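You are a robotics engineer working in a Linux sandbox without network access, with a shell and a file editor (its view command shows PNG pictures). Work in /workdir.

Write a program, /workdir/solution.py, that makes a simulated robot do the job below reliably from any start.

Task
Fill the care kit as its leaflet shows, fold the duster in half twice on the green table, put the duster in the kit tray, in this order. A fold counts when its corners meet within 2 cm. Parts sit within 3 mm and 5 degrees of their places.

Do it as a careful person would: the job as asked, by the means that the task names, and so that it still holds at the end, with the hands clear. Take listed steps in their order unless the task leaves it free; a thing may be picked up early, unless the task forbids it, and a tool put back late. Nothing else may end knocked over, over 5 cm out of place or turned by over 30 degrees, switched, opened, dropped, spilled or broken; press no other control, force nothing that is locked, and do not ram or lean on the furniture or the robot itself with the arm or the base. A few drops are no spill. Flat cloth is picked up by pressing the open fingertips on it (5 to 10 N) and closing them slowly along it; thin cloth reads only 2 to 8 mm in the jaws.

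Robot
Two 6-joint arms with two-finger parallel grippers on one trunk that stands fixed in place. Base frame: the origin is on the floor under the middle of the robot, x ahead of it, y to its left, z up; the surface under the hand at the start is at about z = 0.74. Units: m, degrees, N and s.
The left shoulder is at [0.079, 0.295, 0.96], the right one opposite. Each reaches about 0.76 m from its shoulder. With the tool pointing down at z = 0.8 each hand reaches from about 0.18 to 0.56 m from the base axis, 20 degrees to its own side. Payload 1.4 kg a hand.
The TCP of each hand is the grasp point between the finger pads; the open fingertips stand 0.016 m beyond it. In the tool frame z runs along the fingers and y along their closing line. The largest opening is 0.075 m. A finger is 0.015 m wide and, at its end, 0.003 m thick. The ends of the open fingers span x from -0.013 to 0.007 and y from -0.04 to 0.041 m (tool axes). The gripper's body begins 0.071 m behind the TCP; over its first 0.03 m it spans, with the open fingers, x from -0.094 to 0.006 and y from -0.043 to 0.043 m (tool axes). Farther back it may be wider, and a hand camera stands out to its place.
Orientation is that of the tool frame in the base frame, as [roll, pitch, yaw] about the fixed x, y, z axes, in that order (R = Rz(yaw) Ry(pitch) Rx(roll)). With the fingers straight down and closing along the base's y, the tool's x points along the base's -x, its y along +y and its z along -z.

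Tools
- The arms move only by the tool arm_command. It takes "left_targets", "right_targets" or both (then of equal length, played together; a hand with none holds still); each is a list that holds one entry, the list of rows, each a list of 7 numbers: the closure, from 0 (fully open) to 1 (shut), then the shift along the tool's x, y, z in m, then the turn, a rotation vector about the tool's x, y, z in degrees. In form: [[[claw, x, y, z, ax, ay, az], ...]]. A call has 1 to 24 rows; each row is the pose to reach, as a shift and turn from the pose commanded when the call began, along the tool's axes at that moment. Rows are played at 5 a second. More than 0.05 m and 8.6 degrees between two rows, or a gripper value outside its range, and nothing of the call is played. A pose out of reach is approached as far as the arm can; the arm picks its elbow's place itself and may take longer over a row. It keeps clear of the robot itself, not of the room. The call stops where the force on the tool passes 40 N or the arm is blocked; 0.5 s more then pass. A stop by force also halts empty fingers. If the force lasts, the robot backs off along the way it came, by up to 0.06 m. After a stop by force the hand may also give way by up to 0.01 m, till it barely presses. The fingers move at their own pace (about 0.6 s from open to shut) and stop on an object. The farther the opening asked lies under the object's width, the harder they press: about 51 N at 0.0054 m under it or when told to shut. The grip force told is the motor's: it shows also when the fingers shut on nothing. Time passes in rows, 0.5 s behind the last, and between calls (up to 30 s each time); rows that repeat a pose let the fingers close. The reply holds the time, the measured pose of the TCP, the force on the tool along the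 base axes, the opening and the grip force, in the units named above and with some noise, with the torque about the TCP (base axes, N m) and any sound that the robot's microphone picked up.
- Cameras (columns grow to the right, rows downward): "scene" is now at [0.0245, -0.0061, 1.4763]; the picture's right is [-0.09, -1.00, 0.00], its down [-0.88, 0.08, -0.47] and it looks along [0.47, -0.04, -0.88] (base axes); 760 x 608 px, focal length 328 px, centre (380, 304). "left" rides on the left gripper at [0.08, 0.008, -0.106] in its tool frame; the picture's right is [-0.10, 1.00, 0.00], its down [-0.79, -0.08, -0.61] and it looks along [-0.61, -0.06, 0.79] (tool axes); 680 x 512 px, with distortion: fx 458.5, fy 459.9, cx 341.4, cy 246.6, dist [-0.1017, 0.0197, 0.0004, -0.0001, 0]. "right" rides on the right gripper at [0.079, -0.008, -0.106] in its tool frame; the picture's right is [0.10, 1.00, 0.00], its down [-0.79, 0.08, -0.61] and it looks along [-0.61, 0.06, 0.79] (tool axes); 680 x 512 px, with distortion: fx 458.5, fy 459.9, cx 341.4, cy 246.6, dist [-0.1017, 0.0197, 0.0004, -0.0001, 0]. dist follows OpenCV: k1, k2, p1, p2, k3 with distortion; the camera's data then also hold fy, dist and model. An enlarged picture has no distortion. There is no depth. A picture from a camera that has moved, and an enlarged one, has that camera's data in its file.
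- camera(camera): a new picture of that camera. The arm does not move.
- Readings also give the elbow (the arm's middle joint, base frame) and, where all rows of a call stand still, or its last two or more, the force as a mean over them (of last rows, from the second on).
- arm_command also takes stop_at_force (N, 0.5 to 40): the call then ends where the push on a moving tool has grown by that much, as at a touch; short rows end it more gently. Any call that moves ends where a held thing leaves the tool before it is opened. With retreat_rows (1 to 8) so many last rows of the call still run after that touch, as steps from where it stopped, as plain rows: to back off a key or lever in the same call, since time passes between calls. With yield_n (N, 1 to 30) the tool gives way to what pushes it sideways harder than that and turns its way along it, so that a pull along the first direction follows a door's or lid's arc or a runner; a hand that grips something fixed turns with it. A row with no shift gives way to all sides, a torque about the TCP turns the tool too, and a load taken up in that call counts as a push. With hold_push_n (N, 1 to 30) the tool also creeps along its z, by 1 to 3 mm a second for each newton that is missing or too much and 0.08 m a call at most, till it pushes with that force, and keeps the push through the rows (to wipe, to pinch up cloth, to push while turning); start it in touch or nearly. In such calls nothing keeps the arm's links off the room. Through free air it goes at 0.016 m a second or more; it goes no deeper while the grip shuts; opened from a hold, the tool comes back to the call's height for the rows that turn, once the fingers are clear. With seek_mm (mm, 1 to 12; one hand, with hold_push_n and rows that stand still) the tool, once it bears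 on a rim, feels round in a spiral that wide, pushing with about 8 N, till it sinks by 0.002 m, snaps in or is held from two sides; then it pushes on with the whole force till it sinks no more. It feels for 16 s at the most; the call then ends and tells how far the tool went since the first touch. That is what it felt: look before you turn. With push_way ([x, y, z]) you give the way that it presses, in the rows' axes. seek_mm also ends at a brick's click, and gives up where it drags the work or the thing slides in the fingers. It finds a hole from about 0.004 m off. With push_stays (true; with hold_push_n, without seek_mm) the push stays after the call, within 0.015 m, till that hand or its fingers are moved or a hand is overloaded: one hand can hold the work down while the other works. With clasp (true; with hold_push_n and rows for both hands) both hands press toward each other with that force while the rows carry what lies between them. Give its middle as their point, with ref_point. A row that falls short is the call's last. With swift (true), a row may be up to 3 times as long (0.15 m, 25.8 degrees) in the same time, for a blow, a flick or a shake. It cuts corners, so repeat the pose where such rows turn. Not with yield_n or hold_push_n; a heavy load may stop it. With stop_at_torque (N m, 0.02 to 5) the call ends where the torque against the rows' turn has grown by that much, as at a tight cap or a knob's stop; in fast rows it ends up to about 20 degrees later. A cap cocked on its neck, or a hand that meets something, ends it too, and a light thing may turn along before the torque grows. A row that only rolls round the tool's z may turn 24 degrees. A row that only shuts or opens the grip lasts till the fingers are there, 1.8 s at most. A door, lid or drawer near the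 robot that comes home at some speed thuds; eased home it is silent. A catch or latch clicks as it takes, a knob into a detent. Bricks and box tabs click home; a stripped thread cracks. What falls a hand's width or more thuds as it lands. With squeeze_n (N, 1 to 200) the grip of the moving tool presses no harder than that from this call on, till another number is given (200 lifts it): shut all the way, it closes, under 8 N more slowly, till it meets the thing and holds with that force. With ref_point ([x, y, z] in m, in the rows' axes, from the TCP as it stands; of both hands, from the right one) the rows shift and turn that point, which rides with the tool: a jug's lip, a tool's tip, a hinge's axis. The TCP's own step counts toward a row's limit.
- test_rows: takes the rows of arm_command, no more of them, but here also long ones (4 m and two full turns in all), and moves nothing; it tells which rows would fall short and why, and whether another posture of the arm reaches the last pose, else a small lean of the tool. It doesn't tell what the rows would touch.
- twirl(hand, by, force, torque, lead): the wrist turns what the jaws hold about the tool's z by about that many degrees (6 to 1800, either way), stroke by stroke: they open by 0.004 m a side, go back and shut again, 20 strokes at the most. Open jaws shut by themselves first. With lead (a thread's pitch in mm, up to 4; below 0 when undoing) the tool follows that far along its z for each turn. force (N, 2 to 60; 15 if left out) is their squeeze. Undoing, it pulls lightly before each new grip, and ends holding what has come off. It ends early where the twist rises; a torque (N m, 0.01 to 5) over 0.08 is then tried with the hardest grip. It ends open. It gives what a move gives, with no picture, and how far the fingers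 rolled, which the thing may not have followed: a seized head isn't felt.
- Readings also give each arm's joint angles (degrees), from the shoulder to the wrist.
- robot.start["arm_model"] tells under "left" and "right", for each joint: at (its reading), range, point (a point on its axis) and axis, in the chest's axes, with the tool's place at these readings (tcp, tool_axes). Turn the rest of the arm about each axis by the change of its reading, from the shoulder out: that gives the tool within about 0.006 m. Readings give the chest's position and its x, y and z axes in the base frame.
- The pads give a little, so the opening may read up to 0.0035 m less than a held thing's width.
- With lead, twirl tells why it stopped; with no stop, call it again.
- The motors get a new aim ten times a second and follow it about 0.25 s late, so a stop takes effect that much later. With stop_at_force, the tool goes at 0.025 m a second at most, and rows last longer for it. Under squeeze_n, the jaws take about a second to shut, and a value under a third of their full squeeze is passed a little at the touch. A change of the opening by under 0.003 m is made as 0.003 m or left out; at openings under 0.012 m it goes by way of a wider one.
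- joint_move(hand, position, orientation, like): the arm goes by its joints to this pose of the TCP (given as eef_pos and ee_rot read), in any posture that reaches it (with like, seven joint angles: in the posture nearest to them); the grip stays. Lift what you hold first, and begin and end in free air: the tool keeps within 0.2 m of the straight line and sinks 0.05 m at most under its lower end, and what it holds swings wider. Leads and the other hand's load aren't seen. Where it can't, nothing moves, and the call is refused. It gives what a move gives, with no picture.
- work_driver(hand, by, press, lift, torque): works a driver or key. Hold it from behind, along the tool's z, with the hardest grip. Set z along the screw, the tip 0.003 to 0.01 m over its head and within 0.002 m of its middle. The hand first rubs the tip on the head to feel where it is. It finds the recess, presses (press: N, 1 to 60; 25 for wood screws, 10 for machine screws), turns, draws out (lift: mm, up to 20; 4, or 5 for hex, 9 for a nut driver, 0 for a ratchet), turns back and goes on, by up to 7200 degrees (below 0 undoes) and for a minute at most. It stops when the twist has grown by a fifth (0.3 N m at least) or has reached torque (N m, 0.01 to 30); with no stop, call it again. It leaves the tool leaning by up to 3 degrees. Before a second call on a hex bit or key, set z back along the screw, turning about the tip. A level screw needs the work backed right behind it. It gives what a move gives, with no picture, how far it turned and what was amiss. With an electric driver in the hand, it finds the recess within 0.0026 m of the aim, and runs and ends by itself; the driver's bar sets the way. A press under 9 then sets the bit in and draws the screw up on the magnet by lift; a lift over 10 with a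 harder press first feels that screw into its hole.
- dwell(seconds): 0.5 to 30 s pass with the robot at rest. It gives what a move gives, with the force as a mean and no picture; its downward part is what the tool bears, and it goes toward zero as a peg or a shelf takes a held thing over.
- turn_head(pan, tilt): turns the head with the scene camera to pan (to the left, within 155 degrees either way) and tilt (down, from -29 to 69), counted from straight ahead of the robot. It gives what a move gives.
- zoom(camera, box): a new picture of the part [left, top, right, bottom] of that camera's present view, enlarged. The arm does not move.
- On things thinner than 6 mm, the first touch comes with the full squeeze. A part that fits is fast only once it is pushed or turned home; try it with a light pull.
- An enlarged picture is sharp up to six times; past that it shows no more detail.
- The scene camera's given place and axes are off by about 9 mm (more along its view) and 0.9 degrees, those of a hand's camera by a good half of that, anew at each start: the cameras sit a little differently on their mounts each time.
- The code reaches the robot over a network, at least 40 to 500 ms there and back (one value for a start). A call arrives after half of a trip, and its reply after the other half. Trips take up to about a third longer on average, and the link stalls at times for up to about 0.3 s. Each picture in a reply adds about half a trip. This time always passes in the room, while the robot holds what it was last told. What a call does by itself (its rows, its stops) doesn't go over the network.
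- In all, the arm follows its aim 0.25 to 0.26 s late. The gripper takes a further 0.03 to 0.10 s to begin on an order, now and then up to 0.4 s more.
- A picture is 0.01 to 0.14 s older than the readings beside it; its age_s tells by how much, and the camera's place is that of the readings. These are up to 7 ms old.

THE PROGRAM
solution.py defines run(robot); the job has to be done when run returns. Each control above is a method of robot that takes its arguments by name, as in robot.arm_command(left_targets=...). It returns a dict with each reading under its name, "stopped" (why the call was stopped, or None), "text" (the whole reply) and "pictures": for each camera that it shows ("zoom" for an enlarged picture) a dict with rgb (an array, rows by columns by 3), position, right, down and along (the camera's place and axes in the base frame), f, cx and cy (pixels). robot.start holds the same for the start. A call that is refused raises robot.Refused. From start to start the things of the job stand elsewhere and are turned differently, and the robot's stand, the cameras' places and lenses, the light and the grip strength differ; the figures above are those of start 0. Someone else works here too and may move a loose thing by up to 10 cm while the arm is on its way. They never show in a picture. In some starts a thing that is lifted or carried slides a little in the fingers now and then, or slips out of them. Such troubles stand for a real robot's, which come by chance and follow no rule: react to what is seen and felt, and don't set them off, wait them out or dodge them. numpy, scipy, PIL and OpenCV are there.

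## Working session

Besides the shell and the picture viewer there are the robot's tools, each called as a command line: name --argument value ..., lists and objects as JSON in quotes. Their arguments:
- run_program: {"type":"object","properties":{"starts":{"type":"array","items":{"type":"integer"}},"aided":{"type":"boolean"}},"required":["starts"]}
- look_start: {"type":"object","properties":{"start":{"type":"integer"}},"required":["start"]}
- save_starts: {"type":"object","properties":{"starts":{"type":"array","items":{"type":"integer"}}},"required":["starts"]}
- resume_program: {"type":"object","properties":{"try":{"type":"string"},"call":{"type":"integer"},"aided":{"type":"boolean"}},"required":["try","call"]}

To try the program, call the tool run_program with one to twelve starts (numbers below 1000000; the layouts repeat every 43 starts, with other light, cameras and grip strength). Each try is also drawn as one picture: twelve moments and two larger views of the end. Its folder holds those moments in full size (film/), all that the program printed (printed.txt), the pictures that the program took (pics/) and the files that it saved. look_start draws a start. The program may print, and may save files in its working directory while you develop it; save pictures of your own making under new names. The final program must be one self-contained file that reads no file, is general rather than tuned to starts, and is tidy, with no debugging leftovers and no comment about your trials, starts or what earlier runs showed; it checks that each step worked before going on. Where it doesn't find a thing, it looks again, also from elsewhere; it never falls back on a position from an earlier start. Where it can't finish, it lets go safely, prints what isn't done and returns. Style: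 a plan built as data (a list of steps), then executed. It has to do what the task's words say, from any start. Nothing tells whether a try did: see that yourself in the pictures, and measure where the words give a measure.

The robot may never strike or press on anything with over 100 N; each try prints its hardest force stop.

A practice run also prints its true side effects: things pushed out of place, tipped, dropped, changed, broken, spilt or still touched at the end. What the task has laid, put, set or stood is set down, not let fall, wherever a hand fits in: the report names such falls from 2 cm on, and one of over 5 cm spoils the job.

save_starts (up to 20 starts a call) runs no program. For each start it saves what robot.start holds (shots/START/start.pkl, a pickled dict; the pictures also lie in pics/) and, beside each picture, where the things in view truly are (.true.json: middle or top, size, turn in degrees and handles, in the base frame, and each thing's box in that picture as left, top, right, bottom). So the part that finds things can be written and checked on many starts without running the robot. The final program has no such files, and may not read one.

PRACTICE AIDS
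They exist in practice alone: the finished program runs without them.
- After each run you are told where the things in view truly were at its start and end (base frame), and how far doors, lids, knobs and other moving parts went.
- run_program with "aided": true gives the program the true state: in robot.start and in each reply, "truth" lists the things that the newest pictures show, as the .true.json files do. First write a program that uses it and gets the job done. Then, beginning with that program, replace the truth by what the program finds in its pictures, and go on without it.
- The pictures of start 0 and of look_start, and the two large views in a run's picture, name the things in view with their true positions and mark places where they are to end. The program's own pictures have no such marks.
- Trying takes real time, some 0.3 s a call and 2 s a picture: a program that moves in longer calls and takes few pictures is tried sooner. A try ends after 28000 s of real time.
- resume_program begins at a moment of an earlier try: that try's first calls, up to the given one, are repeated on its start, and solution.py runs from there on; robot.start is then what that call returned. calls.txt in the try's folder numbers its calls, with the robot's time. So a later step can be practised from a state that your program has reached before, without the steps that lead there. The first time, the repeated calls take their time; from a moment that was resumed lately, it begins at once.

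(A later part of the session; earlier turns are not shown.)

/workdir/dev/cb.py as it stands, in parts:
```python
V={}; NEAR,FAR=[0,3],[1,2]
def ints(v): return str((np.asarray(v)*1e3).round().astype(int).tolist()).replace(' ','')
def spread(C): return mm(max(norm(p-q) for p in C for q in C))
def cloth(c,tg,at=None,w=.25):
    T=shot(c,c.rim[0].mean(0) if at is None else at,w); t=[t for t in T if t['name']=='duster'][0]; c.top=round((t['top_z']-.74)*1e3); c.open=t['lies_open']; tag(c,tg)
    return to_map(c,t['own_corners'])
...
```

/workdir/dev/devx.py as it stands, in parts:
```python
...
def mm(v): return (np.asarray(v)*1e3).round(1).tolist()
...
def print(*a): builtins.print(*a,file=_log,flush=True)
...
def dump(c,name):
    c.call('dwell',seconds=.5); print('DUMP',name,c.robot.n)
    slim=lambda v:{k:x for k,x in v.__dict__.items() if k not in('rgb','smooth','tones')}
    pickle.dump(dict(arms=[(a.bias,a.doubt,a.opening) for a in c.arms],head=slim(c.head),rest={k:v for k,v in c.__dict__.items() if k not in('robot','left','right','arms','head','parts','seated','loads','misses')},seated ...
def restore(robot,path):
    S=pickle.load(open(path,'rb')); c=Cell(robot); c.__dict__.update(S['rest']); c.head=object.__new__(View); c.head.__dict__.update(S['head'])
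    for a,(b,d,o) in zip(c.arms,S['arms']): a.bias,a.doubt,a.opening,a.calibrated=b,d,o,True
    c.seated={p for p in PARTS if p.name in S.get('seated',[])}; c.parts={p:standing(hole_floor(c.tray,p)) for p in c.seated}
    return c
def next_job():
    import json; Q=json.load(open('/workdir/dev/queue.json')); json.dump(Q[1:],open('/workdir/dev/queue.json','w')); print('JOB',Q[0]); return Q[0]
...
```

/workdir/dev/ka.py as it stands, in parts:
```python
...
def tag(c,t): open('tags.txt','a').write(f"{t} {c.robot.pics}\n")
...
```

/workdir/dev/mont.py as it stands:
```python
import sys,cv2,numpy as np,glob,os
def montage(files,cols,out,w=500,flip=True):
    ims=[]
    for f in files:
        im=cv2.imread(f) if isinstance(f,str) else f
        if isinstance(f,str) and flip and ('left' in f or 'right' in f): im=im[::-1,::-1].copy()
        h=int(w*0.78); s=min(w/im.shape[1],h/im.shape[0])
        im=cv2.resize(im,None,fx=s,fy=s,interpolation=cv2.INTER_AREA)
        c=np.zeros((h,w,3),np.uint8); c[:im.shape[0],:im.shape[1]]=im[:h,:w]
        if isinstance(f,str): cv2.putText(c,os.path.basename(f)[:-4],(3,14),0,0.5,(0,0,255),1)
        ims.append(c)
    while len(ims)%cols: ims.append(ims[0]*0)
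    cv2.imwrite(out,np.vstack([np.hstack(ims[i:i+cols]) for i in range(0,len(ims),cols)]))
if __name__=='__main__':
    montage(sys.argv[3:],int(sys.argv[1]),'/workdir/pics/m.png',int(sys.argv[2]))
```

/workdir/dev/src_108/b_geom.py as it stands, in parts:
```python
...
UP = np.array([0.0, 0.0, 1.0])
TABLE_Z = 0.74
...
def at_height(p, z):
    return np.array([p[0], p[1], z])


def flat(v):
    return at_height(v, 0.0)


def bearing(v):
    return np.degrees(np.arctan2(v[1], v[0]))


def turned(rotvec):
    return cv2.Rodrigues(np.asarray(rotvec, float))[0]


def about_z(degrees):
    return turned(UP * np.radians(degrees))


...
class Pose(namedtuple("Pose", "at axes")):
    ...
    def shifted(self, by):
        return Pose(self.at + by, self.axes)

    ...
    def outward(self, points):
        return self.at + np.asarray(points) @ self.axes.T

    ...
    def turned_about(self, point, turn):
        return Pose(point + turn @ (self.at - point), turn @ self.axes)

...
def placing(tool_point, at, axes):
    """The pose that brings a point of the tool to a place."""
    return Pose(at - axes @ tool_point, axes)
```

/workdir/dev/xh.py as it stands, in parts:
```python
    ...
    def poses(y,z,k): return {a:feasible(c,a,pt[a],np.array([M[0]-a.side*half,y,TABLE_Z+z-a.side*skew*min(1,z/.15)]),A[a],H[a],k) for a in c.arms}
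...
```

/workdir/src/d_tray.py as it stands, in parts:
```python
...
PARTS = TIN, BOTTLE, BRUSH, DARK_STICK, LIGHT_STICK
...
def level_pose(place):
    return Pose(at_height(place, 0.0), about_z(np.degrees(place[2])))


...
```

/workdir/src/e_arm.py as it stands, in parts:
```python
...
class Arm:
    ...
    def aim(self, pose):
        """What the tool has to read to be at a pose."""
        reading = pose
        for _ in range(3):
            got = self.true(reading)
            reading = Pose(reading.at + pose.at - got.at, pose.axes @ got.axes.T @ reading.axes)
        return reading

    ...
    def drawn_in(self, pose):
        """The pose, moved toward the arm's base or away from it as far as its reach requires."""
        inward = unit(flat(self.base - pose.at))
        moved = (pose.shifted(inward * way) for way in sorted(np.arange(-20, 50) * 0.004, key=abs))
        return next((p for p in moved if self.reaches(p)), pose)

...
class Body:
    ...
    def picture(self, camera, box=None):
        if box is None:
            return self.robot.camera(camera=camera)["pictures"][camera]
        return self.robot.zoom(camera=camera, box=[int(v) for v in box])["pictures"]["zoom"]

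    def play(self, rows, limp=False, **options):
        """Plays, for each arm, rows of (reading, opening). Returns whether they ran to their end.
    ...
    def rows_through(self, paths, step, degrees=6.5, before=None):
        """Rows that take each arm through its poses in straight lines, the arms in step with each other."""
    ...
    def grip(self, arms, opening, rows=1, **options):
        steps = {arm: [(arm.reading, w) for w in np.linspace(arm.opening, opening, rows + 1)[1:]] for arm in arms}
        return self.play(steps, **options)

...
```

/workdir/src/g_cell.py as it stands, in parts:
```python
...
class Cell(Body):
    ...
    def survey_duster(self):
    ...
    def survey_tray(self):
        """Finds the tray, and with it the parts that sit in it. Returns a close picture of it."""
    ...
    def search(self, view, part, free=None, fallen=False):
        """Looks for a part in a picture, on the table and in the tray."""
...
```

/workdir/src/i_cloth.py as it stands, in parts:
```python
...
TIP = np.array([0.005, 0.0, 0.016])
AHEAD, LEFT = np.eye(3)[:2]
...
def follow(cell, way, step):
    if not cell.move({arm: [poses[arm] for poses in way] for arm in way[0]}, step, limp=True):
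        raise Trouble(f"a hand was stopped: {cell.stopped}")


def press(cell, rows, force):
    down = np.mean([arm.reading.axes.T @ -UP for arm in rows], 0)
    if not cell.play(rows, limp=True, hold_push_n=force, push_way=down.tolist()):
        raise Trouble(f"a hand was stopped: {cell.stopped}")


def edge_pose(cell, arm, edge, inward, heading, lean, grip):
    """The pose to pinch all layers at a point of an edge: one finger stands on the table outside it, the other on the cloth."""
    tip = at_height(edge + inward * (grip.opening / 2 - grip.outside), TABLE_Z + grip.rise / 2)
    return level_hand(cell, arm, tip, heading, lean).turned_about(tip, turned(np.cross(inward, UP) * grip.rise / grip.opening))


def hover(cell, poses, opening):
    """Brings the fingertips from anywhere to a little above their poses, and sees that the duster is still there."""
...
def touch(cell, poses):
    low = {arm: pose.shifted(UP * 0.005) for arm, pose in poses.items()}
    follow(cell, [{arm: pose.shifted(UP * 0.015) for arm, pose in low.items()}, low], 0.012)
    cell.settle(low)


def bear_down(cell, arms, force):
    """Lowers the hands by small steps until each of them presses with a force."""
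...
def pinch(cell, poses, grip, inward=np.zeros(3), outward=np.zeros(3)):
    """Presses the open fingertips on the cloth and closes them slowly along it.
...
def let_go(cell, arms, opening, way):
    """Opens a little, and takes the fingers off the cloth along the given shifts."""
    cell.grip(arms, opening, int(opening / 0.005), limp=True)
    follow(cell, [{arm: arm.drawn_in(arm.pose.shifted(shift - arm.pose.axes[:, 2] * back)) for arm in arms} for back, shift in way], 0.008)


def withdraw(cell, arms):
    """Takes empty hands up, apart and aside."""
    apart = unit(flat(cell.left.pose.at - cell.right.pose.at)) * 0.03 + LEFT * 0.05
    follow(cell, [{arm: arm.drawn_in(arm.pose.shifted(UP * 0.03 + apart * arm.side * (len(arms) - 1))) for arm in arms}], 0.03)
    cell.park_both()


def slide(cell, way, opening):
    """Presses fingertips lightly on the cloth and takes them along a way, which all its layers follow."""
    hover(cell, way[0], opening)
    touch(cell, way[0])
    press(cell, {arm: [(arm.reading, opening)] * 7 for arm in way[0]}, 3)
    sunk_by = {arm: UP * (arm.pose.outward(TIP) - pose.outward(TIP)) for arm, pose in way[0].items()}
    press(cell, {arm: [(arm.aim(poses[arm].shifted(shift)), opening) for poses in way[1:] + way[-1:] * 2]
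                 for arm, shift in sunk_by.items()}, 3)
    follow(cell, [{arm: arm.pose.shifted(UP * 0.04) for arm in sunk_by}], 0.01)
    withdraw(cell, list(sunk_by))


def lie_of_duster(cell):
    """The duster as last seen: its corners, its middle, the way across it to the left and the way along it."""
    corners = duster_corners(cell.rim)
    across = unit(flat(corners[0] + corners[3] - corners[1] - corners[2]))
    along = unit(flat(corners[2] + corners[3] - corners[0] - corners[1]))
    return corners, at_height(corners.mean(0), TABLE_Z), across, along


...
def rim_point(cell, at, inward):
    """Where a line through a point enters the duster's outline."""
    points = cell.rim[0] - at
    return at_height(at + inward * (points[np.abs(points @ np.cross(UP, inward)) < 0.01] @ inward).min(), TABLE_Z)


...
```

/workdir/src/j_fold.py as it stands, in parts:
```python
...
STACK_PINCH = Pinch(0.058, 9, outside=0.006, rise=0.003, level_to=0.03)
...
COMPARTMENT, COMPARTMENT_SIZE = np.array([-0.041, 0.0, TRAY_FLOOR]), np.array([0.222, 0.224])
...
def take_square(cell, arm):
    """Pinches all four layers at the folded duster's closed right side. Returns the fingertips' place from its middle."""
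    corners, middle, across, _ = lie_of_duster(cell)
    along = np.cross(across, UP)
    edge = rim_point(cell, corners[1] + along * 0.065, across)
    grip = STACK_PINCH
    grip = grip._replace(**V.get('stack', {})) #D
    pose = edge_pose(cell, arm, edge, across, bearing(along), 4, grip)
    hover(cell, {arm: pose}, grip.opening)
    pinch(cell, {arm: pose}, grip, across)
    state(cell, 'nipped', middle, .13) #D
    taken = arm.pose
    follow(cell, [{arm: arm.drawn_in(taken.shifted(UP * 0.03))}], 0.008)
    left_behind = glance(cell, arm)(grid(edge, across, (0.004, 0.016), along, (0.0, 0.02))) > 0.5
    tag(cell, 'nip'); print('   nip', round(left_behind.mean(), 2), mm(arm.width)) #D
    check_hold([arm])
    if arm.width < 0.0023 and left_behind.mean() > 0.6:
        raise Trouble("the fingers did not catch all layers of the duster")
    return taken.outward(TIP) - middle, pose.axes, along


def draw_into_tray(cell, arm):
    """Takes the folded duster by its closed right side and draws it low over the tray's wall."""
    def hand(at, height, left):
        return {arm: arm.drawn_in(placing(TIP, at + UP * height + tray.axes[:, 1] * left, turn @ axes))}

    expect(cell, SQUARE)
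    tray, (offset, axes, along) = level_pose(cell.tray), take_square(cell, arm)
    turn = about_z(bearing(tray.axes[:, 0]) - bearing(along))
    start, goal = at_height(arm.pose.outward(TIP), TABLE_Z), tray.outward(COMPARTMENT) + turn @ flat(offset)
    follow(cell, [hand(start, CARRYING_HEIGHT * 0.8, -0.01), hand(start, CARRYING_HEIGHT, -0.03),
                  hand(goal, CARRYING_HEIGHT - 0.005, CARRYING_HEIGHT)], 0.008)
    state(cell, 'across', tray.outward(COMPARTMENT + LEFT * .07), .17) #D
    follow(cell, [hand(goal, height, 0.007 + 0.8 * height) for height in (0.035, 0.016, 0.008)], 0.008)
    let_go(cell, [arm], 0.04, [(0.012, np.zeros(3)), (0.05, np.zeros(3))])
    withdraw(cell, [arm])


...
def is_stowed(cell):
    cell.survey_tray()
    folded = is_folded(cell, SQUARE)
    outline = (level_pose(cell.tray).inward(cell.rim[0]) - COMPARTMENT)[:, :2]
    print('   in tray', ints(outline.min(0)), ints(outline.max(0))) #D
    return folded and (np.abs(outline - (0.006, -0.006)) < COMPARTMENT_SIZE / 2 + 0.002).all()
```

View /workdir/pics/m.png

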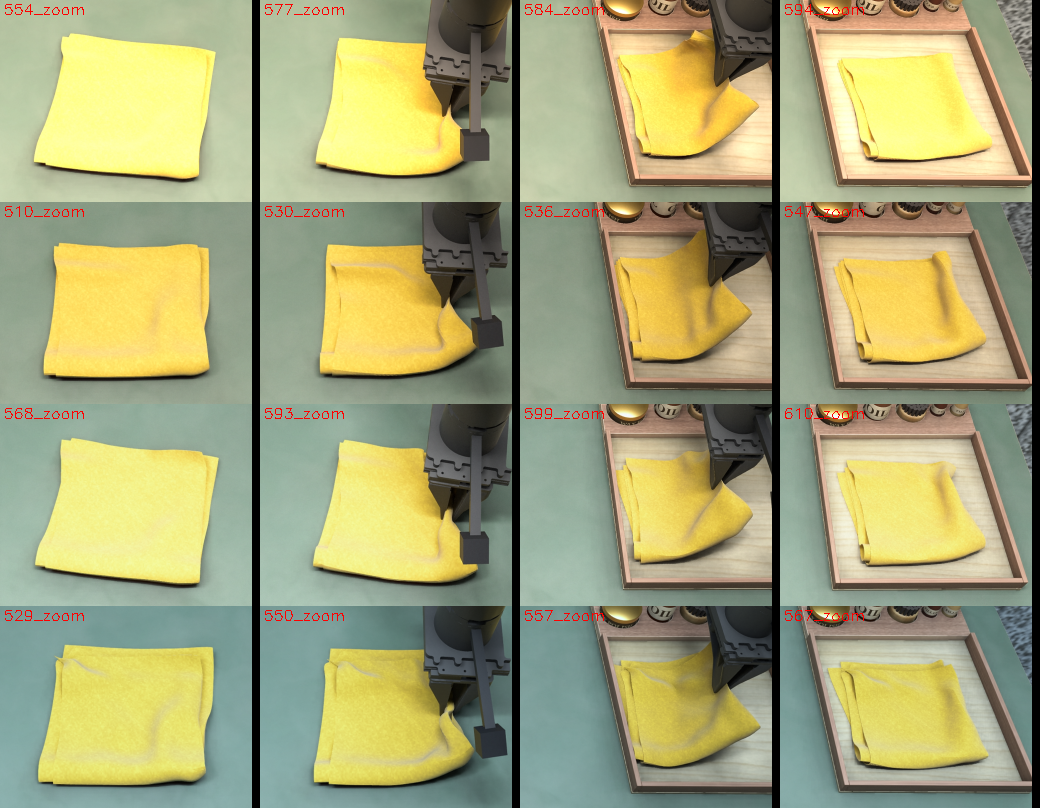

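```bash
cd /workdir && cat dev/wa.py dev/wc.py; cat mk.sh; for s in 102 113 87 91 97; do echo == $s; sed -n '/STEP fold the duster in half again/,/STEP put/p' runs/112_start$s/log.txt | cut -c1-200 | grep -v "learn\|bare"; done
```

```text
def report(c,step):
    a=step.aim; print('STEP',a,c.robot.n); tag(c,a.split()[-1] if 'seat' in a else 'step')
    if a.endswith('in half'): gaps(c,'fold1')
    if a.startswith('turn'): gaps(c,'turned')
    if a.endswith('again'): state(c,'FOLD2',c.rim[0].mean(0),.13)
    if a.startswith('put'): T=level_pose(c.tray); D=state(c,'TRAY',T.outward(COMPARTMENT),.17); print('  corner',ints(T.inward(D.mean(0))-COMPARTMENT))
def experiment(robot):
    if CLOTH_ONLY: c,s=ready_cloth(robot); c.survey_duster(); steps=plan(c)[8:12]
    else: c=Cell(robot); c.true_table=[t for t in robot.start['truth'] if t['name']=='green table'][0]['top']; steps=plan(c); print('layout',layout(robot))
    for step in steps:
        ok=carry_out(c,step)
        if not ok: print('FAILED',step.aim)
        report(c,step)
        if step.aim.startswith('seat the light'): dump(c,'kit')
        if not ok: break
CLOTH_ONLY=False
CLOTH_ONLY=True
#!/bin/sh
cd /workdir; cat src/*.py dev/devx.py "$@" > solution.py; python3 -m py_compile solution.py
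== 102
STEP fold the duster in half again 485
  FOLD2 top 32 S 14.8 [[1,-13,-7],[4,-7,-7],[6,-8,-5]]
   shape 0.5 0.5 [2,-1] 0.91
   in tray [-56,193] [113,378]
   shape 0.5 0.5 [2,-1] 0.91
   bore 9 [[2.0, 0.0, 8.0]]
   pinch [('[-1,2,-2]', 3.0, 19, 4)]
  nipped top 38 S 10.3 [[4,-7,-5],[6,-1,-4],[9,-4,-3]]
   nip 0.77 2.7
  across top 95 S 8.6 [[-4,-3,-7],[-3,2,-7],[-1,-1,-5]]
   shape 0.5 0.5 [5,-1] 0.9
   in tray [-79,-87] [84,79]
STEP put the duster in the kit tray 522
== 113
STEP fold the duster in half again 480
  FOLD2 top 28 S 22.0 [[17,-12,-7],[18,-10,-6],[-1,-17,-5]]
   shape 0.5 0.5 [16,-3] 0.89
   in tray [-91,296] [68,476]
   shape 0.5 0.5 [16,-3] 0.89
   bore 10 [[-2.0, -1.0, 8.0]]
   pinch [('[-1,2,-1]', 8.2, 40, 8)]
  nipped top 42 S 21.0 [[17,-4,-7],[18,-3,-6],[-1,-12,-5]]
   nip 0.07 7.2
  across top 93 S 30.0 [[3,13,-1],[13,-5,-8],[-6,-15,-7]]
   shape 0.5 0.5 [17,3] 0.88
   in tray [-86,-86] [80,94]
STEP put the duster in the kit tray 517
== 87
STEP fold the duster in half again 465
  FOLD2 top 27 S 10.9 [[1,-9,-6],[4,-7,-5],[6,-5,-3]]
   shape 0.5 0.5 [6,-6] 0.92
   in tray [-87,251] [68,421]
   shape 0.5 0.5 [6,-6] 0.92
   bore 9 [[2.0, 0.0, 8.0]]
   pinch [('[0,2,-1]', 2.3, 57, 6)]
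  nipped top 34 S 12.4 [[7,2,-3],[10,2,-2],[12,3,-1]]
   nip 0.0 2.3
  across top 95 S 16.4 [[-10,12,-5],[-4,5,-5],[-2,2,-3]]
   shape 0.5 0.5 [11,-1] 0.88
   in tray [-80,-92] [91,89]
STEP put the duster in the kit tray 501
== 91
STEP fold the duster in half again 523
  FOLD2 top 24 S 13.3 [[0,-13,-3],[2,-13,-2],[3,-11,0]]
   shape 0.5 0.5 [11,-6] 0.91
   in tray [-101,186] [67,376]
   shape 0.5 0.5 [11,-6] 0.91
   bore 12 [[-1.0, -1.0, 8.0]]
   pinch [('[-1,1,-2]', 7.9, 37, 10)]
  nipped top 30 S 6.4 [[1,-5,-3],[2,-5,-2],[4,-5,0]]
   nip 0.73 3.7
  across top 91 S 25.0 [[-19,16,-3],[-11,4,-2],[-6,-1,-1]]
   shape 0.5 0.5 [9,4] 0.85
   in tray [-82,-93] [78,89]
STEP put the duster in the kit tray 564
== 97
STEP fold the duster in half again 506
  FOLD2 top 24 S 9.6 [[1,-7,-3],[5,-8,-2],[5,-8,-1]]
   shape 0.5 0.5 [6,-4] 0.92
   in tray [-98,290] [67,477]
   shape 0.5 0.5 [6,-4] 0.92
   bore 9 [[2.0, 1.0, 8.0]]
   pinch [('[-1,1,-2]', 3.2, 56, 6)]
  nipped top 36 S 7.7 [[4,0,-3],[7,-1,-3],[6,-4,-2]]
   nip 0.76 2.9
  across top 94 S 6.8 [[-5,3,-3],[-1,0,-3],[-2,-3,-2]]
   shape 0.5 0.5 [11,-4] 0.91
   in tray [-80,-97] [84,82]
STEP put the duster in the kit tray 545
```

```bash
cd /workdir && cat > dev/cs.py <<'E'
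import sys,re,glob,json,numpy as np
for run in sys.argv[1:]:
  for f in sorted(glob.glob(f'runs/{run}_*/log.txt')):
    t=open(f).read()
    if 'nipped' not in t: continue
    def g(tag):
        m=re.findall(tag+r' top (\d+) S ([\d.]+) (\[\[.*\]\])',t); return (np.array(json.loads(m[-1][2]))[:,:2],m[-1][1],m[-1][0]) if m else None
    F,N,A,T=g('FOLD2'),g('nipped'),g('across'),g('TRAY')
    p=re.findall(r"pinch \[\('(\[[^\]]*\])', ([\d.]+), (\d+), (-?\d+)\)\]\n  nipped",t); n=re.findall(r'nip ([\d.]+) ([\d.]+)',t)
    v=re.findall(r'^V (.*)',t,re.M)
    s=lambda a: str(a.tolist()).replace(' ','')
    print(f.split('/')[1],v[-1] if v else '',p and p[-1][1:],n and n[-1],'F',F and F[1],'pinch',F and s(N[0]-F[0]),'carry',T and s(T[0]-N[0]),'T',T and T[1:])
E
python3 dev/cs.py 087 109 111 112; cat dev/devx.py | head -80; cat dev/ce.py; cat rs.sh
```

```text
087_start0 {'end': {'opening': 0.045}, 'stack': {'level_to': 0.058}, 'off': 0.06} ('3.5', '15', '10') ('0.0', '3.0') F 56.6 pinch [[-8,11],[-8,11],[-6,10]] carry [[-11,6],[-10,4],[-6,1]] T ('72.1', '47')
087_start10 {'end': {'opening': 0.048}, 'stack': {'level_to': 0.022}, 'off': 0.08} ('3.7', '58', '8') ('0.37', '3.3') F 7.3 pinch [[-1,7],[-1,7],[0,6]] carry [[-4,1],[-3,-1],[-7,-2]] T ('9.9', '34')
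087_start14 {'end': {'opening': 0.048}, 'stack': {'level_to': 0.058}, 'off': 0.06} ('4.0', '56', '5') ('0.08', '3.9') F 11.5 pinch [[6,4],[6,4],[5,4]] carry [[-7,0],[-9,0],[-8,-1]] T ('7.2', '25')
087_start22 {'end': {'opening': 0.045}, 'stack': {'level_to': 0.058}, 'off': 0.08} ('3.0', '56', '2') ('0.2', '3.0') F 19.0 pinch [[0,14],[-1,14],[0,10]] carry [[-4,-3],[-3,-3],[-3,-7]] T ('8.4', '44')
087_start28 {'end': {'opening': 0.045}, 'stack': {'level_to': 0.022}, 'off': 0.06} ('3.4', '60', '10') ('0.09', '3.4') F 11.2 pinch [[5,7],[4,6],[4,5]] carry [[-10,8],[-10,7],[-8,4]] T ('9.4', '30')
087_start9 {'end': {'opening': 0.048}, 'stack': {'level_to': 0.022}, 'off': 0.06} ('8.9', '50', '6') ('0.64', '7.8') F 31.5 pinch [[-23,30],[-27,19],[-19,22]] carry None T None
109_start0  ('6.3', '34', '9') ('0.0', '3.0') F 9.1 pinch [[3,7],[2,6],[2,6]] carry [[-7,2],[-6,0],[-5,0]] T ('7.3', '41')
109_start10  ('3.7', '58', '9') ('0.05', '3.3') F 9.7 pinch [[-7,19],[-7,18],[-5,11]] carry [[-8,7],[-7,6],[-4,-1]] T ('24.2', '44')
109_start14  ('7.5', '33', '7') ('0.05', '2.5') F 13.5 pinch [[3,11],[3,11],[3,9]] carry [[-5,-2],[-6,-4],[-6,-3]] T ('15.3', '37')
109_start22  ('10.6', '34', '3') ('0.25', '2.6') F 11.0 pinch [[2,8],[3,8],[1,6]] carry [[-2,0],[-3,-2],[-4,-2]] T ('12.4', '38')
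109_start28  ('6.5', '22', '8') ('0.6', '3.4') F 10.0 pinch [[4,7],[3,7],[4,6]] carry [[-9,5],[-7,3],[-7,1]] T ('8.6', '38')
109_start9  ('3.2', '58', '7') ('0.54', '3.1') F 11.4 pinch [[-3,7],[-4,6],[-2,6]] carry [[-8,6],[-7,5],[-7,4]] T ('15.1', '37')
112_start102  ('3.0', '19', '4') ('0.77', '2.7') F 14.8 pinch [[3,6],[2,6],[3,4]] carry [[-8,6],[-9,5],[-9,5]] T ('8.1', '40')
112_start113  ('8.2', '40', '8') ('0.07', '7.2') F 22.0 pinch [[0,8],[0,7],[0,5]] carry [[-12,20],[-2,-1],[-3,-3]] T ('32.3', '35')
112_start87  ('2.3', '57', '6') ('0.0', '2.3') F 10.9 pinch [[6,11],[6,9],[6,8]] carry [[-18,12],[-15,5],[-15,1]] T ('18.5', '45')
112_start91  ('7.9', '37', '10') ('0.73', '3.7') F 13.3 pinch [[1,8],[0,8],[1,6]] carry [[-21,21],[-13,9],[-10,4]] T ('25.8', '42')
112_start97  ('3.2', '56', '6') ('0.76', '2.9') F 9.6 pinch [[3,7],[2,7],[1,4]] carry [[-9,6],[-8,5],[-8,4]] T ('8.4', '29')

import pickle, time
np.set_printoptions(precision=3,suppress=True,linewidth=170)
LAY={0: [0.423, 0.032, 0.535, -0.02], 1: [0.499, -0.004, 0.585, -0.07], 2: [0.413, 0.119, 0.535, 0.08], 3: [0.499, 0.02, 0.585, -0.02], 4: [0.439, 0.134, 0.535, 0.08], 5: [0.474, 0.029, 0.585, -0.02], 6: [0.479, 0.073, 0.585, 0.03], 7: [0.445, -0.034, 0.535, -0.07], 8: [0.434, 0.024, 0.535, -0.02], 9: [0.51, 0.149, 0.585, 0.08], 10: [0.489, 0.084, 0.585, 0.03], 11: [0.488, -0.079, 0.585, -0.12], 12: [0.475, -0.006, 0.585, -0.07], 13: [0.467, 0.133, 0.585, 0.08], 14: [0.537, 0.109, 0.635, 0.03], 15: [0.488, 0.064, 0.585, 0.03], 16: [0.4, 0.08, 0.485, 0.03], 17: [0.524, 0.063, 0.635, 0.03], 18: [0.504, 0.03, 0.585, -0.02], 19: [0.426, -0.011, 0.535, -0.07], 20: [0.42, 0.011, 0.535, -0.02], 21: [0.408, 0.133, 0.535, 0.08], 22: [0.378, 0.077, 0.485, 0.03], 23: [0.506, -0.032, 0.585, -0.07], 24: [0.457, 0.019, 0.585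, -0.02], 25: [0.465, 0.018, 0.585, -0.02], 26: [0.427, -0.013, 0.535, -0.07], 27: [0.459, -0.087, 0.585, -0.12], 28: [0.435, 0.049, 0.535, -0.02], 29: [0.549, 0.019, 0.635, -0.02], 30: [0.452, 0.068, 0.535, 0.03], 31: [0.47, -0.03, 0.585, -0.07], 32: [0.539, 0.084, 0.635, 0.03], 33: [0.536, -0.031, 0.635, -0.07], 34: [0.5, 0.069, 0.585, 0.03], 35: [0.533, 0.014, 0.635, -0.02], 36: [0.497, 0.062, 0.585, 0.03], 37: [0.484, 0.116, 0.585, 0.03], 38: [0.487, 0.066, 0.585, 0.03], 39: [0.503, 0.123, 0.585, 0.08], 40: [0.422, -0.031, 0.535, -0.07], 41: [0.469, 0.074, 0.585, 0.03], 42: [0.528, 0.115, 0.635, 0.08]}
def layout(robot):
    T=robot.start['truth']; k=[t for t in T if t['name']=='duster'][0]['centre'][:2]+[t for t in T if t['name']=='green table'][0]['top'][:2]
    return min(LAY,key=lambda s:norm(np.subtract(LAY[s],k)))
def to_map(c,P):
    t=c.true_table; return (np.array(P,float)-[t[0],t[1],0])@about_z(np.degrees(c.table[2])).T+[c.table[0],c.table[1],0]
def setup(robot,arms=(0,1)):
    c=Cell(robot); c.true_table=[t for t in robot.start['truth'] if t['name']=='green table'][0]['top']
    c.survey_table(); c.survey_duster()
    for i in arms: c.calibrate(c.arms[i])
    return c
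def shot(c,at,w=0.25):
    half=np.array([1,.8])*w*1000*c.head.pixels_per_mm(at); m=c.head.project(at)
    return c.robot.zoom(camera='scene',box=[int(v) for v in np.r_[m-half,m+half]])['truth']
def cloth(c,tag,at=None,w=.25):
    T=shot(c,c.rim[0].mean(0) if at is None else at,w); t=[t for t in T if t['name']=='duster'][0]; C=to_map(c,t['own_corners'])
    open('tags.txt','a').write(f"{tag.replace(' ','_')} {c.robot.pics}\n")
    print(tag,(C*1e3-[0,0,740]).round().astype(int).tolist(),'top',t['top_z'],'open',t['lies_open']); return C
def mm(v): return (np.asarray(v)*1e3).round(1).tolist()
import builtins, traceback
_log=open('log.txt','w')
def print(*a): builtins.print(*a,file=_log,flush=True)
class Proxy:
    def __init__(s,r): s.r=r; s.start=r.start; s.Refused=r.Refused; s.f=open('replies.txt','w'); s.n=0; s.pics=0
    def __getattr__(s,name):
        def call(**k):
            r=getattr(s.r,name)(**k); s.n+=1; s.pics+=name in('camera','zoom')
            if name in('camera','zoom'): s.truth=r.get('truth',[])
            s.f.write(f"#{s.n} {name} { {a:(len(b[0]) if 'targets' in a else b) for a,b in k.items()} }\n")
            if name not in('camera','zoom'): s.f.write(r['text']+'\n')
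            s.f.flush(); return r
        return call
def run(robot):
    t0=time.time()
    try: experiment(Proxy(robot))
    except Exception: print(traceback.format_exc()[-600:])
    print('real',round(time.time()-t0))
def dump(c,name):
    c.call('dwell',seconds=.5); print('DUMP',name,c.robot.n)
    slim=lambda v:{k:x for k,x in v.__dict__.items() if k not in('rgb','smooth','tones')}
    pickle.dump(dict(arms=[(a.bias,a.doubt,a.opening) for a in c.arms],head=slim(c.head),rest={k:v for k,v in c.__dict__.items() if k not in('robot','left','right','arms','head','parts','seated','loads','misses')},seated=[p.name for p in c.seated]),open(name+'.pkl','wb'))
def restore(robot,path):
    S=pickle.load(open(path,'rb')); c=Cell(robot); c.__dict__.update(S['rest']); c.head=object.__new__(View); c.head.__dict__.update(S['head'])
    for a,(b,d,o) in zip(c.arms,S['arms']): a.bias,a.doubt,a.opening,a.calibrated=b,d,o,True
    c.seated={p for p in PARTS if p.name in S.get('seated',[])}; c.parts={p:standing(hole_floor(c.tray,p)) for p in c.seated}
    return c
def next_job():
    import json; Q=json.load(open('/workdir/dev/queue.json')); json.dump(Q[1:],open('/workdir/dev/queue.json','w')); print('JOB',Q[0]); return Q[0]
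def cached(robot,s,run='033',name='fold2'):
    c=restore(robot,f'/workdir/runs/{run}_start{s}/{name}.pkl'); c.left.opening=c.right.opening=WIDEST
    c.park(c.left); c.park(c.right); c.call('turn_head',pan=0,tilt=HEAD_TILT); return c

def experiment(robot):
    import glob
    J=next_job(); c=restore(robot,glob.glob(f"/workdir/dev/cal/{J['s']}_*.pkl")[0]); w0=J.get('w',.048)
    for a in c.arms: a.opening=w0
    across=unit(flat(c.left.pose.outward(TIP)-c.right.pose.outward(TIP))); along=np.cross(across,UP); mid=(c.left.pose.outward(TIP)+c.right.pose.outward(TIP))/2
    def look(t):
        D=to_map(c,[t for t in shot(c,mid+along*.14,.25) if t['name']=='duster'][0]['own_corners'])
        print(' ',t,mm([a.width for a in c.arms]),[(round(a.squeeze),round(a.force[2])) for a in c.arms],'near',rel(D[NEAR],c.left.pose.outward(TIP),along,across),'far',ints((D[2]-D[1])[:2]))
    o=lambda w:min(1,2*(w0-w)/w0)
    def close(part,up=0.):
        w1=c.left.opening
        c.play({a:[(a.reading.shifted(UP*up+along*J.get('adv',.3)*(w1-w)+across*a.side*J.get('out',.005)*(o(w)-o(w1))),w) for w in part] for a in c.arms},limp=True)
    if 'shift' in J:
        P={a:Pose(a.pose.at+along*J.get('fwd',0)+(across*J['shift'] if a is c.right else 0),a.pose.axes) for a in c.arms}
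        follow(c,[{a:a.pose.shifted(UP*.02) for a in c.arms}],.01); w0=J.get('w2',w0); c.grip(c.arms,w0); touch(c,P); bear_down(c,c.arms,10)
        print('  at',[ints(a.pose.outward(TIP)-mid) for a in c.arms]); c.picture('right',(150,130,530,416))
    e=J.get('to',.0015); close(np.r_[np.linspace(w0,e,int((w0-e)/.0034)+1)[1:],e,e])
    if 'up' in J:
        look('first'); c.play({a:[(a.reading.shifted(UP*J['up']),e)]*2 for a in c.arms},limp=True)
        for w in J['then']: c.grip(c.arms,w,limp=True)
    c.picture('right',(150,130,530,416))
    follow(c,[{a:a.pose.shifted(UP*.026+along*.008) for a in c.arms}],.008); look('lift')
#!/bin/bash
# rs.sh N : logs and montage of the last N resumes
cd /workdir; date; R=$(ls -d runs/*_start* | tail -$1); for r in $R; do cat $r/log.txt | grep -v '^real'; done
python3 dev/mont.py ${2:-4} ${3:-280} $(for r in $R; do ls $r/pics/*zoom.png | tail -${2:-4}; done)
```

```bash
cd /workdir && python3 - <<'E'
import re
p='src/i_cloth.py'; s=open(p).read()
old='''    press(cell, {arm: [(arm.aim(poses[arm].shifted(shift)), opening) for poses in way[1:] + way[-1:] * 2]
                 for arm, shift in sunk_by.items()}, 3)
'''
new='''    press(cell, cell.rows_through({arm: [poses[arm].shifted(shift) for poses in way[1:] + way[-1:] * 2]
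                                   for arm, shift in sunk_by.items()}, 0.03, 7.8), 3)
'''
assert old in s; open(p,'w').write(s.replace(old,new))
p='src/j_fold.py'; s=open(p).read()
s=s.replace('''    edge = rim_point(cell, corners[1] + along * 0.065, across)
''','''    edge = rim_point(cell, corners[1] + along * 0.065, across)
    edge = rim_point(cell, corners[1] + along * V.get('off', .065), across) #D
''')
s=s.replace('''    turn = about_z(bearing(tray.axes[:, 0]) - bearing(along))
''','''    turn = about_z(bearing(tray.axes[:, 0]) - bearing(along))
    CARRYING_HEIGHT = V.get('H', .06) #D
''')
open(p,'w').write(s)
E
sed -n '/def ready(/,/^def /p' dev/ka.py | head -20; ls dev/cal; grep -n "STEP" runs/109_start10/log.txt runs/109_start14/log.txt; ls runs/109_start10
```

```text
def ready(robot):
    s=layout(robot); path=f'/workdir/dev/cal/{s}_{sig(robot.start)}.pkl'
    if os.path.exists(path) and not FRESH:
        c=restore(robot,path); c.left.opening=c.right.opening=WIDEST; c.park(c.left); c.park(c.right); c.call('turn_head',pan=0,tilt=HEAD_TILT)
    else:
        c=setup(robot); dump(c,path[:-4])
    c.x0=c.table[0]-.308; return c,s
import os
FRESH=False; WRONG=np.zeros(3)
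def tag(c,t): open('tags.txt','a').write(f"{t} {c.robot.pics}\n")
0_145.pkl
10_131.pkl
14_145.pkl
22_146.pkl
28_138.pkl
9_120.pkl
runs/109_start10/log.txt:7:STEP fold the duster in half 38
runs/109_start10/log.txt:13:STEP turn the duster for its second fold 60
runs/109_start10/log.txt:32:STEP fold the duster in half again 122
runs/109_start10/log.txt:45:STEP put the duster in the kit tray 166
runs/109_start14/log.txt:7:STEP fold the duster in half 41
runs/109_start14/log.txt:13:STEP turn the duster for its second fold 62
runs/109_start14/log.txt:32:STEP fold the duster in half again 123
runs/109_start14/log.txt:45:STEP put the duster in the kit tray 166
calls.txt
film
film.png
log.txt
pics
printed.txt
replies.txt
solution.py
tags.txt
```

```bash
cd /workdir && cat > dev/ch.py <<'E'

def carry(c,J):
    arm=c.right; H=J.get('H',.06); tray=level_pose(c.tray)
    corners,middle,across,_=lie_of_duster(c); along=np.cross(across,UP)
    edge=rim_point(c,corners[1]+along*J.get('off',.065),across); grip=STACK_PINCH._replace(**J.get('stack',{}))
    pose=edge_pose(c,arm,edge,across,bearing(along),4,grip); last=[cloth(c,'FOLD2',middle,.13)]
    def st(t,at,w=.15):
        D=cloth(c,t,at,w); E=last[0]; print(f'  {t:7s} S',spread(D),ints((D[1:]-D[0])[:,:2]),'step',ints(((D[1:]-D[0])-(E[1:]-E[0]))[:,:2]),'w',mm(arm.width),round(arm.squeeze),'top',c.top); last[0]=D
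    print('  FOLD2 S',spread(last[0]),ints((last[0][1:]-last[0][0])[:,:2]))
    hover(c,{arm:pose},grip.opening); pinch(c,{arm:pose},grip,across); st('nipped',middle,.13); c.picture('right',(150,100,530,386)); tag(c,'side')
    taken=arm.pose; offset,axes=taken.outward(TIP)-middle,pose.axes
    turn=about_z(bearing(tray.axes[:,0])-bearing(along))
    def hand(at,height,left): return {arm:arm.drawn_in(placing(TIP,at+UP*height+tray.axes[:,1]*left,turn@axes))}
    start,goal=at_height(arm.pose.outward(TIP),TABLE_Z),tray.outward(COMPARTMENT)+turn@flat(offset)
    follow(c,[{arm:arm.drawn_in(taken.shifted(UP*.03))},hand(start,H*.8,-.01),hand(start,H,-.03)],.008); st('lifted',middle); c.picture('right',(150,100,530,386)); tag(c,'side2')
    if J.get('stages'):
        for k in (.33,.66):
            p=start*(1-k)+at_height(goal,TABLE_Z)*k; follow(c,[hand(p,H,-.03*(1-k)+H*k)],.008); st(f'at{k}',p+LEFT*.07)
    follow(c,[hand(goal,H-.005,H)],.008); st('across',tray.outward(COMPARTMENT+LEFT*.04))
    follow(c,[hand(goal,h,.007+.8*h) for h in (.035,.016,.008)],.008)
    let_go(c,[arm],.04,[(.012,np.zeros(3)),(.05,np.zeros(3))]); withdraw(c,[arm]); st('TRAY',tray.outward(COMPARTMENT),.17); print('  stowed',is_stowed(c))
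def experiment(robot):
    import glob
    J=next_job(); c=restore(robot,J.get('pkl') or glob.glob(f"/workdir/dev/cal/{J['s']}_*.pkl")[0]); c.left.opening=c.right.opening=.036
    c.seated=set(PARTS) if 'pkl' in J else set(); c.survey_tray(); c.survey_duster(); carry(c,J)
E
./mk.sh dev/ka.py dev/cb.py dev/ch.py; python3 - <<'E'
import json
P='/workdir/runs/112_start91/kit.pkl'
json.dump([dict(pkl=P,stages=1),dict(pkl=P,off=.09,stages=1),dict(pkl=P,off=.09,stack=dict(advance=.3)),dict(pkl=P,off=.11)],open('/workdir/dev/queue.json','w'))
E
```

```text
(no output)
```

resume_program --try "112_start91" --call 523 --aided true

```text
start 91: the program ran to its end; ended at 696 s after 40 calls; force stops 0; side effects: none; picture: runs/113_start91/film.png
truly, at the start (base frame, m): polish tin middle [0.406, 0.334, 0.755], turned 29.0 degrees; oil bottle middle [0.355, 0.238, 0.779], turned -70.0 degrees; buffing brush middle [0.59, 0.336, 0.759], turned -144.0 degrees; filler stick middle [0.502, 0.237, 0.765], turned 102.0 degrees; filler stick middle [0.717, 0.093, 0.765], turned -97.0 degrees; duster middle [0.474, 0.029, 0.74], its own corners [[0.291, 0.18, 0.741], [0.324, -0.142, 0.741], [0.646, -0.116, 0.741], [0.613, 0.206, 0.741]], 100% lying open; green table top [0.585, -0.02, 0.74], turned -90.0 degrees; kit tray top [0.439, -0.286, 0.745], turned -90.0 degrees; kit tray middle [0.48, -0.286, 0.753], turned -90.0 degrees
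truly, at the end (base frame, m): polish tin middle [0.595, -0.204, 0.76], turned -52.0 degrees; oil bottle middle [0.594, -0.263, 0.784], turned -111.0 degrees; buffing brush middle [0.595, -0.316, 0.764], turned 63.0 degrees; filler stick middle [0.596, -0.354, 0.77], turned -41.0 degrees; filler stick middle [0.596, -0.384, 0.77], turned 116.0 degrees; duster middle [0.435, -0.285, 0.751], its own corners [[0.51, -0.207, 0.75], [0.506, -0.208, 0.746], [0.509, -0.209, 0.746], [0.509, -0.209, 0.749]], 24% lying open; green table top [0.585, -0.02, 0.74], turned -90.0 degrees; kit tray top [0.441, -0.285, 0.745], turned -90.0 degrees
```

```bash
cd /workdir; cat $(ls -d runs/*_start* | tail -1)/log.txt | grep -v "bare\|find\|shape"
```

```text
JOB {'pkl': '/workdir/runs/112_start91/kit.pkl', 'stages': 1}
  FOLD2 S 13.3 [[0,-13],[2,-13],[3,-11]]
   bore 7 [[2.0, 2.0, 8.0]]
   pinch [('[-1,1,-1]', 7.6, 33, 7)]
  nipped  S 9.4 [[4,-6],[6,-7],[7,-5]] step [[4,7],[4,6],[4,6]] w 7.6 33 top 38
  lifted  S 4.2 [[0,-3],[1,-3],[3,-2]] step [[-4,3],[-5,4],[-4,3]] w 3.6 9 top 88
  at0.33  S 4.6 [[-1,-3],[1,-4],[2,-2]] step [[-1,0],[0,-1],[-1,0]] w 3.6 9 top 94
  at0.66  S 4.1 [[-2,-3],[0,-3],[1,-2]] step [[-1,0],[-1,1],[-1,0]] w 3.6 9 top 93
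  across  S 6.5 [[-5,-1],[-2,-1],[-2,-1]] step [[-3,2],[-2,2],[-3,1]] w 3.6 9 top 95
  TRAY    S 5.7 [[-4,-1],[-1,-2],[-1,-2]] step [[1,0],[1,-1],[1,-1]] w 40.4 0 top 43
   in tray [-78,-92] [89,76]
  stowed True
real 112
```

```bash
cd /workdir && cat tr.sh; for s in 102:485 113:480 87:465 91:523 97:506; do echo == $s; a=${s#*:}; python3 - <<E
import re
t=open('runs/112_start${s%:*}/replies.txt').read().split('\n#')
out=[]
for b in t:
    n=int(re.match(r'#?(\d+)',b)[1])
    if $a+14<n<$a+40 and 'right_gripper_width' in b:
        w=float(re.search(r'right_gripper_width: ([\d.]+)',b)[1]); g=re.search(r'right_grasp_force: ([-\d.]+)',b)[1]; z=re.search(r'right_eef_pos: \[.*, (.*)\]',b)[1]
        if w<.02: out.append(f"{n}:{w*1e3:.1f}/{g}N z{z}"+(' STOP' if 'stopped' in b else ''))
print(' | '.join(out))
E
done
```

```text
#!/bin/sh
# tr.sh run start from to [hand]
H=${5:-right}
awk -v H=$H '/^#/{h=$0; if($2=="camera"||$2=="zoom") print $1,$2} $1==H"_eef_pos:"{p=$2 $3 $4} $1==H"_ee_rot:"{r=$2 $3 $4} $1==H"_ft_force:"{f=$2 $3 $4} $1==H"_gripper_width:"{print h, p, r, f, $2} /out of reach|^stopped/{print "     " substr($0,1,110)}' /workdir/runs/$1_start$2/replies.txt | sed -n "/^#$3 /,/^#$4 /p" | sed "s/_targets//; s/arm_command //; s/'//g; s/, push_way[^}]*//; s/; the commanded.*//" | cut -c1-170
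== 102:485
505:7.5/1.1N z0.7604 STOP | 506:3.0/18.6N z0.7603 | 508:2.7/17.9N z0.7877 | 509:2.7/17.8N z0.7878 | 511:2.7/18.2N z0.8211 | 512:2.7/17.4N z0.8189 | 514:2.7/18.1N z0.7713
== 113:480
501:8.2/39.8N z0.7563 | 503:7.2/34.8N z0.7809 | 504:7.2/34.3N z0.7808 | 506:7.2/34.5N z0.8176 | 507:7.2/35.1N z0.8177 | 509:7.2/35.0N z0.7698
== 87:465
485:2.3/57.0N z0.7568 | 487:2.3/56.8N z0.7805 | 488:2.3/56.9N z0.7806 | 490:2.3/56.7N z0.8188 | 491:2.3/57.2N z0.8177 | 493:2.3/57.1N z0.7706
== 91:523
548:7.9/37.3N z0.7591 | 550:3.7/12.8N z0.7827 | 551:3.7/12.6N z0.7827 | 553:3.7/12.5N z0.8197 | 554:3.7/13.8N z0.8177 | 556:3.9/13.1N z0.7714
== 97:506
529:3.2/56.3N z0.7598 | 531:2.9/55.8N z0.7852 | 532:2.9/56.1N z0.7853 | 534:2.9/56.3N z0.8197 | 535:2.9/55.7N z0.8178 | 537:2.9/56.1N z0.7707
```

```bash
cd /workdir && python3 - <<'E'
p='dev/ch.py'; s=open(p).read()
s=s.replace("hover(c,{arm:pose},grip.opening); pinch(c,{arm:pose},grip,across);","hover(c,{arm:pose},grip.opening); pinch2(c,{arm:pose},grip,across,J);")
s='''
def pinch2(cell,poses,grip,inward,J):
    def row(arm, width):
        closed = grip.opening - width
        turn = turned(np.cross(inward, UP) * grip.rise * (1 / max(width, grip.level_to) - 1 / grip.opening))
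        return arm.reading.turned_about(arm.reading.outward(TIP), turn).shifted(inward * grip.advance * closed + UP * 0.003 * (width < grip.ease_at)), width
    touch(cell, poses); bear_down(cell, poses, grip.force); e=J.get('last',0)
    W=np.r_[np.linspace(grip.opening, e, int((grip.opening-e) / 0.0036) + 1)[1:], 0.0, 0.0]
    cell.play({arm: [row(arm, width) for width in W] for arm in poses}, limp=True)
'''+s
open(p,'w').write(s)
import json
P='/workdir/runs/112_start91/kit.pkl'
json.dump([dict(pkl=P,off=.09,last=.008),dict(pkl=P,off=.09,last=.008,stack=dict(advance=.3)),dict(pkl=P,off=.11,last=.008),dict(pkl=P,off=.065,last=.008)],open('/workdir/dev/queue.json','w'))
E
./mk.sh dev/ka.py dev/cb.py dev/ch.py
```

```text
(no output)
```

resume_program --try "112_start91" --call 523 --aided true

```text
start 91: the program ran to its end; ended at 695 s after 39 calls; force stops 0; side effects: none; picture: runs/114_start91/film.png
truly, at the start (base frame, m): polish tin middle [0.406, 0.334, 0.755], turned 29.0 degrees; oil bottle middle [0.355, 0.238, 0.779], turned -70.0 degrees; buffing brush middle [0.59, 0.336, 0.759], turned -144.0 degrees; filler stick middle [0.502, 0.237, 0.765], turned 102.0 degrees; filler stick middle [0.717, 0.093, 0.765], turned -97.0 degrees; duster middle [0.474, 0.029, 0.74], its own corners [[0.291, 0.18, 0.741], [0.324, -0.142, 0.741], [0.646, -0.116, 0.741], [0.613, 0.206, 0.741]], 100% lying open; green table top [0.585, -0.02, 0.74], turned -90.0 degrees; kit tray top [0.439, -0.286, 0.745], turned -90.0 degrees; kit tray middle [0.48, -0.286, 0.753], turned -90.0 degrees
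truly, at the end (base frame, m): polish tin middle [0.595, -0.204, 0.76], turned -52.0 degrees; oil bottle middle [0.594, -0.263, 0.784], turned -111.0 degrees; buffing brush middle [0.595, -0.316, 0.764], turned 63.0 degrees; filler stick middle [0.596, -0.354, 0.77], turned -41.0 degrees; filler stick middle [0.596, -0.384, 0.77], turned 116.0 degrees; duster middle [0.439, -0.285, 0.75], its own corners [[0.519, -0.218, 0.749], [0.51, -0.198, 0.746], [0.516, -0.211, 0.747], [0.516, -0.217, 0.749]], 25% lying open; green table top [0.585, -0.02, 0.74], turned -90.0 degrees; kit tray top [0.441, -0.285, 0.745], turned -90.0 degrees
```

resume_program --try "112_start91" --call 523 --aided true

```text
start 91: the program ran to its end; ended at 694 s after 38 calls; force stops 0; side effects: none; picture: runs/115_start91/film.png
truly, at the start (base frame, m): polish tin middle [0.406, 0.334, 0.755], turned 29.0 degrees; oil bottle middle [0.355, 0.238, 0.779], turned -70.0 degrees; buffing brush middle [0.59, 0.336, 0.759], turned -144.0 degrees; filler stick middle [0.502, 0.237, 0.765], turned 102.0 degrees; filler stick middle [0.717, 0.093, 0.765], turned -97.0 degrees; duster middle [0.474, 0.029, 0.74], its own corners [[0.291, 0.18, 0.741], [0.324, -0.142, 0.741], [0.646, -0.116, 0.741], [0.613, 0.206, 0.741]], 100% lying open; green table top [0.585, -0.02, 0.74], turned -90.0 degrees; kit tray top [0.439, -0.286, 0.745], turned -90.0 degrees; kit tray middle [0.48, -0.286, 0.753], turned -90.0 degrees
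truly, at the end (base frame, m): polish tin middle [0.595, -0.204, 0.76], turned -52.0 degrees; oil bottle middle [0.594, -0.263, 0.784], turned -111.0 degrees; buffing brush middle [0.595, -0.316, 0.764], turned 63.0 degrees; filler stick middle [0.596, -0.354, 0.77], turned -41.0 degrees; filler stick middle [0.596, -0.384, 0.77], turned 116.0 degrees; duster middle [0.439, -0.272, 0.751], its own corners [[0.516, -0.2, 0.75], [0.505, -0.186, 0.746], [0.51, -0.193, 0.746], [0.511, -0.199, 0.749]], 24% lying open; green table top [0.585, -0.02, 0.74], turned -90.0 degrees; kit tray top [0.441, -0.285, 0.745], turned -90.0 degrees
```

resume_program --try "112_start91" --call 523 --aided true

```text
start 91: the program ran to its end; ended at 705 s after 39 calls; force stops 0; side effects: none; picture: runs/116_start91/film.png
truly, at the start (base frame, m): polish tin middle [0.406, 0.334, 0.755], turned 29.0 degrees; oil bottle middle [0.355, 0.238, 0.779], turned -70.0 degrees; buffing brush middle [0.59, 0.336, 0.759], turned -144.0 degrees; filler stick middle [0.502, 0.237, 0.765], turned 102.0 degrees; filler stick middle [0.717, 0.093, 0.765], turned -97.0 degrees; duster middle [0.474, 0.029, 0.74], its own corners [[0.291, 0.18, 0.741], [0.324, -0.142, 0.741], [0.646, -0.116, 0.741], [0.613, 0.206, 0.741]], 100% lying open; green table top [0.585, -0.02, 0.74], turned -90.0 degrees; kit tray top [0.439, -0.286, 0.745], turned -90.0 degrees; kit tray middle [0.48, -0.286, 0.753], turned -90.0 degrees
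truly, at the end (base frame, m): polish tin middle [0.595, -0.204, 0.76], turned -52.0 degrees; oil bottle middle [0.594, -0.263, 0.784], turned -111.0 degrees; buffing brush middle [0.595, -0.316, 0.764], turned 63.0 degrees; filler stick middle [0.596, -0.354, 0.77], turned -41.0 degrees; filler stick middle [0.596, -0.384, 0.77], turned 116.0 degrees; duster middle [0.443, -0.281, 0.75], its own corners [[0.522, -0.206, 0.75], [0.517, -0.207, 0.746], [0.523, -0.211, 0.746], [0.523, -0.214, 0.749]], 26% lying open; green table top [0.585, -0.02, 0.74], turned -90.0 degrees; kit tray top [0.441, -0.285, 0.745], turned -90.0 degrees
```

resume_program --try "112_start91" --call 523 --aided true

```text
start 91: the program ran to its end; ended at 699 s after 38 calls; force stops 0; side effects: none; picture: runs/117_start91/film.png
truly, at the start (base frame, m): polish tin middle [0.406, 0.334, 0.755], turned 29.0 degrees; oil bottle middle [0.355, 0.238, 0.779], turned -70.0 degrees; buffing brush middle [0.59, 0.336, 0.759], turned -144.0 degrees; filler stick middle [0.502, 0.237, 0.765], turned 102.0 degrees; filler stick middle [0.717, 0.093, 0.765], turned -97.0 degrees; duster middle [0.474, 0.029, 0.74], its own corners [[0.291, 0.18, 0.741], [0.324, -0.142, 0.741], [0.646, -0.116, 0.741], [0.613, 0.206, 0.741]], 100% lying open; green table top [0.585, -0.02, 0.74], turned -90.0 degrees; kit tray top [0.439, -0.286, 0.745], turned -90.0 degrees; kit tray middle [0.48, -0.286, 0.753], turned -90.0 degrees
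truly, at the end (base frame, m): polish tin middle [0.595, -0.204, 0.76], turned -52.0 degrees; oil bottle middle [0.594, -0.263, 0.784], turned -111.0 degrees; buffing brush middle [0.595, -0.316, 0.764], turned 63.0 degrees; filler stick middle [0.596, -0.354, 0.77], turned -41.0 degrees; filler stick middle [0.596, -0.384, 0.77], turned 116.0 degrees; duster middle [0.431, -0.282, 0.751], its own corners [[0.515, -0.213, 0.747], [0.491, -0.192, 0.746], [0.501, -0.205, 0.746], [0.506, -0.211, 0.747]], 25% lying open; green table top [0.585, -0.02, 0.74], turned -90.0 degrees; kit tray top [0.441, -0.285, 0.745], turned -90.0 degrees
```

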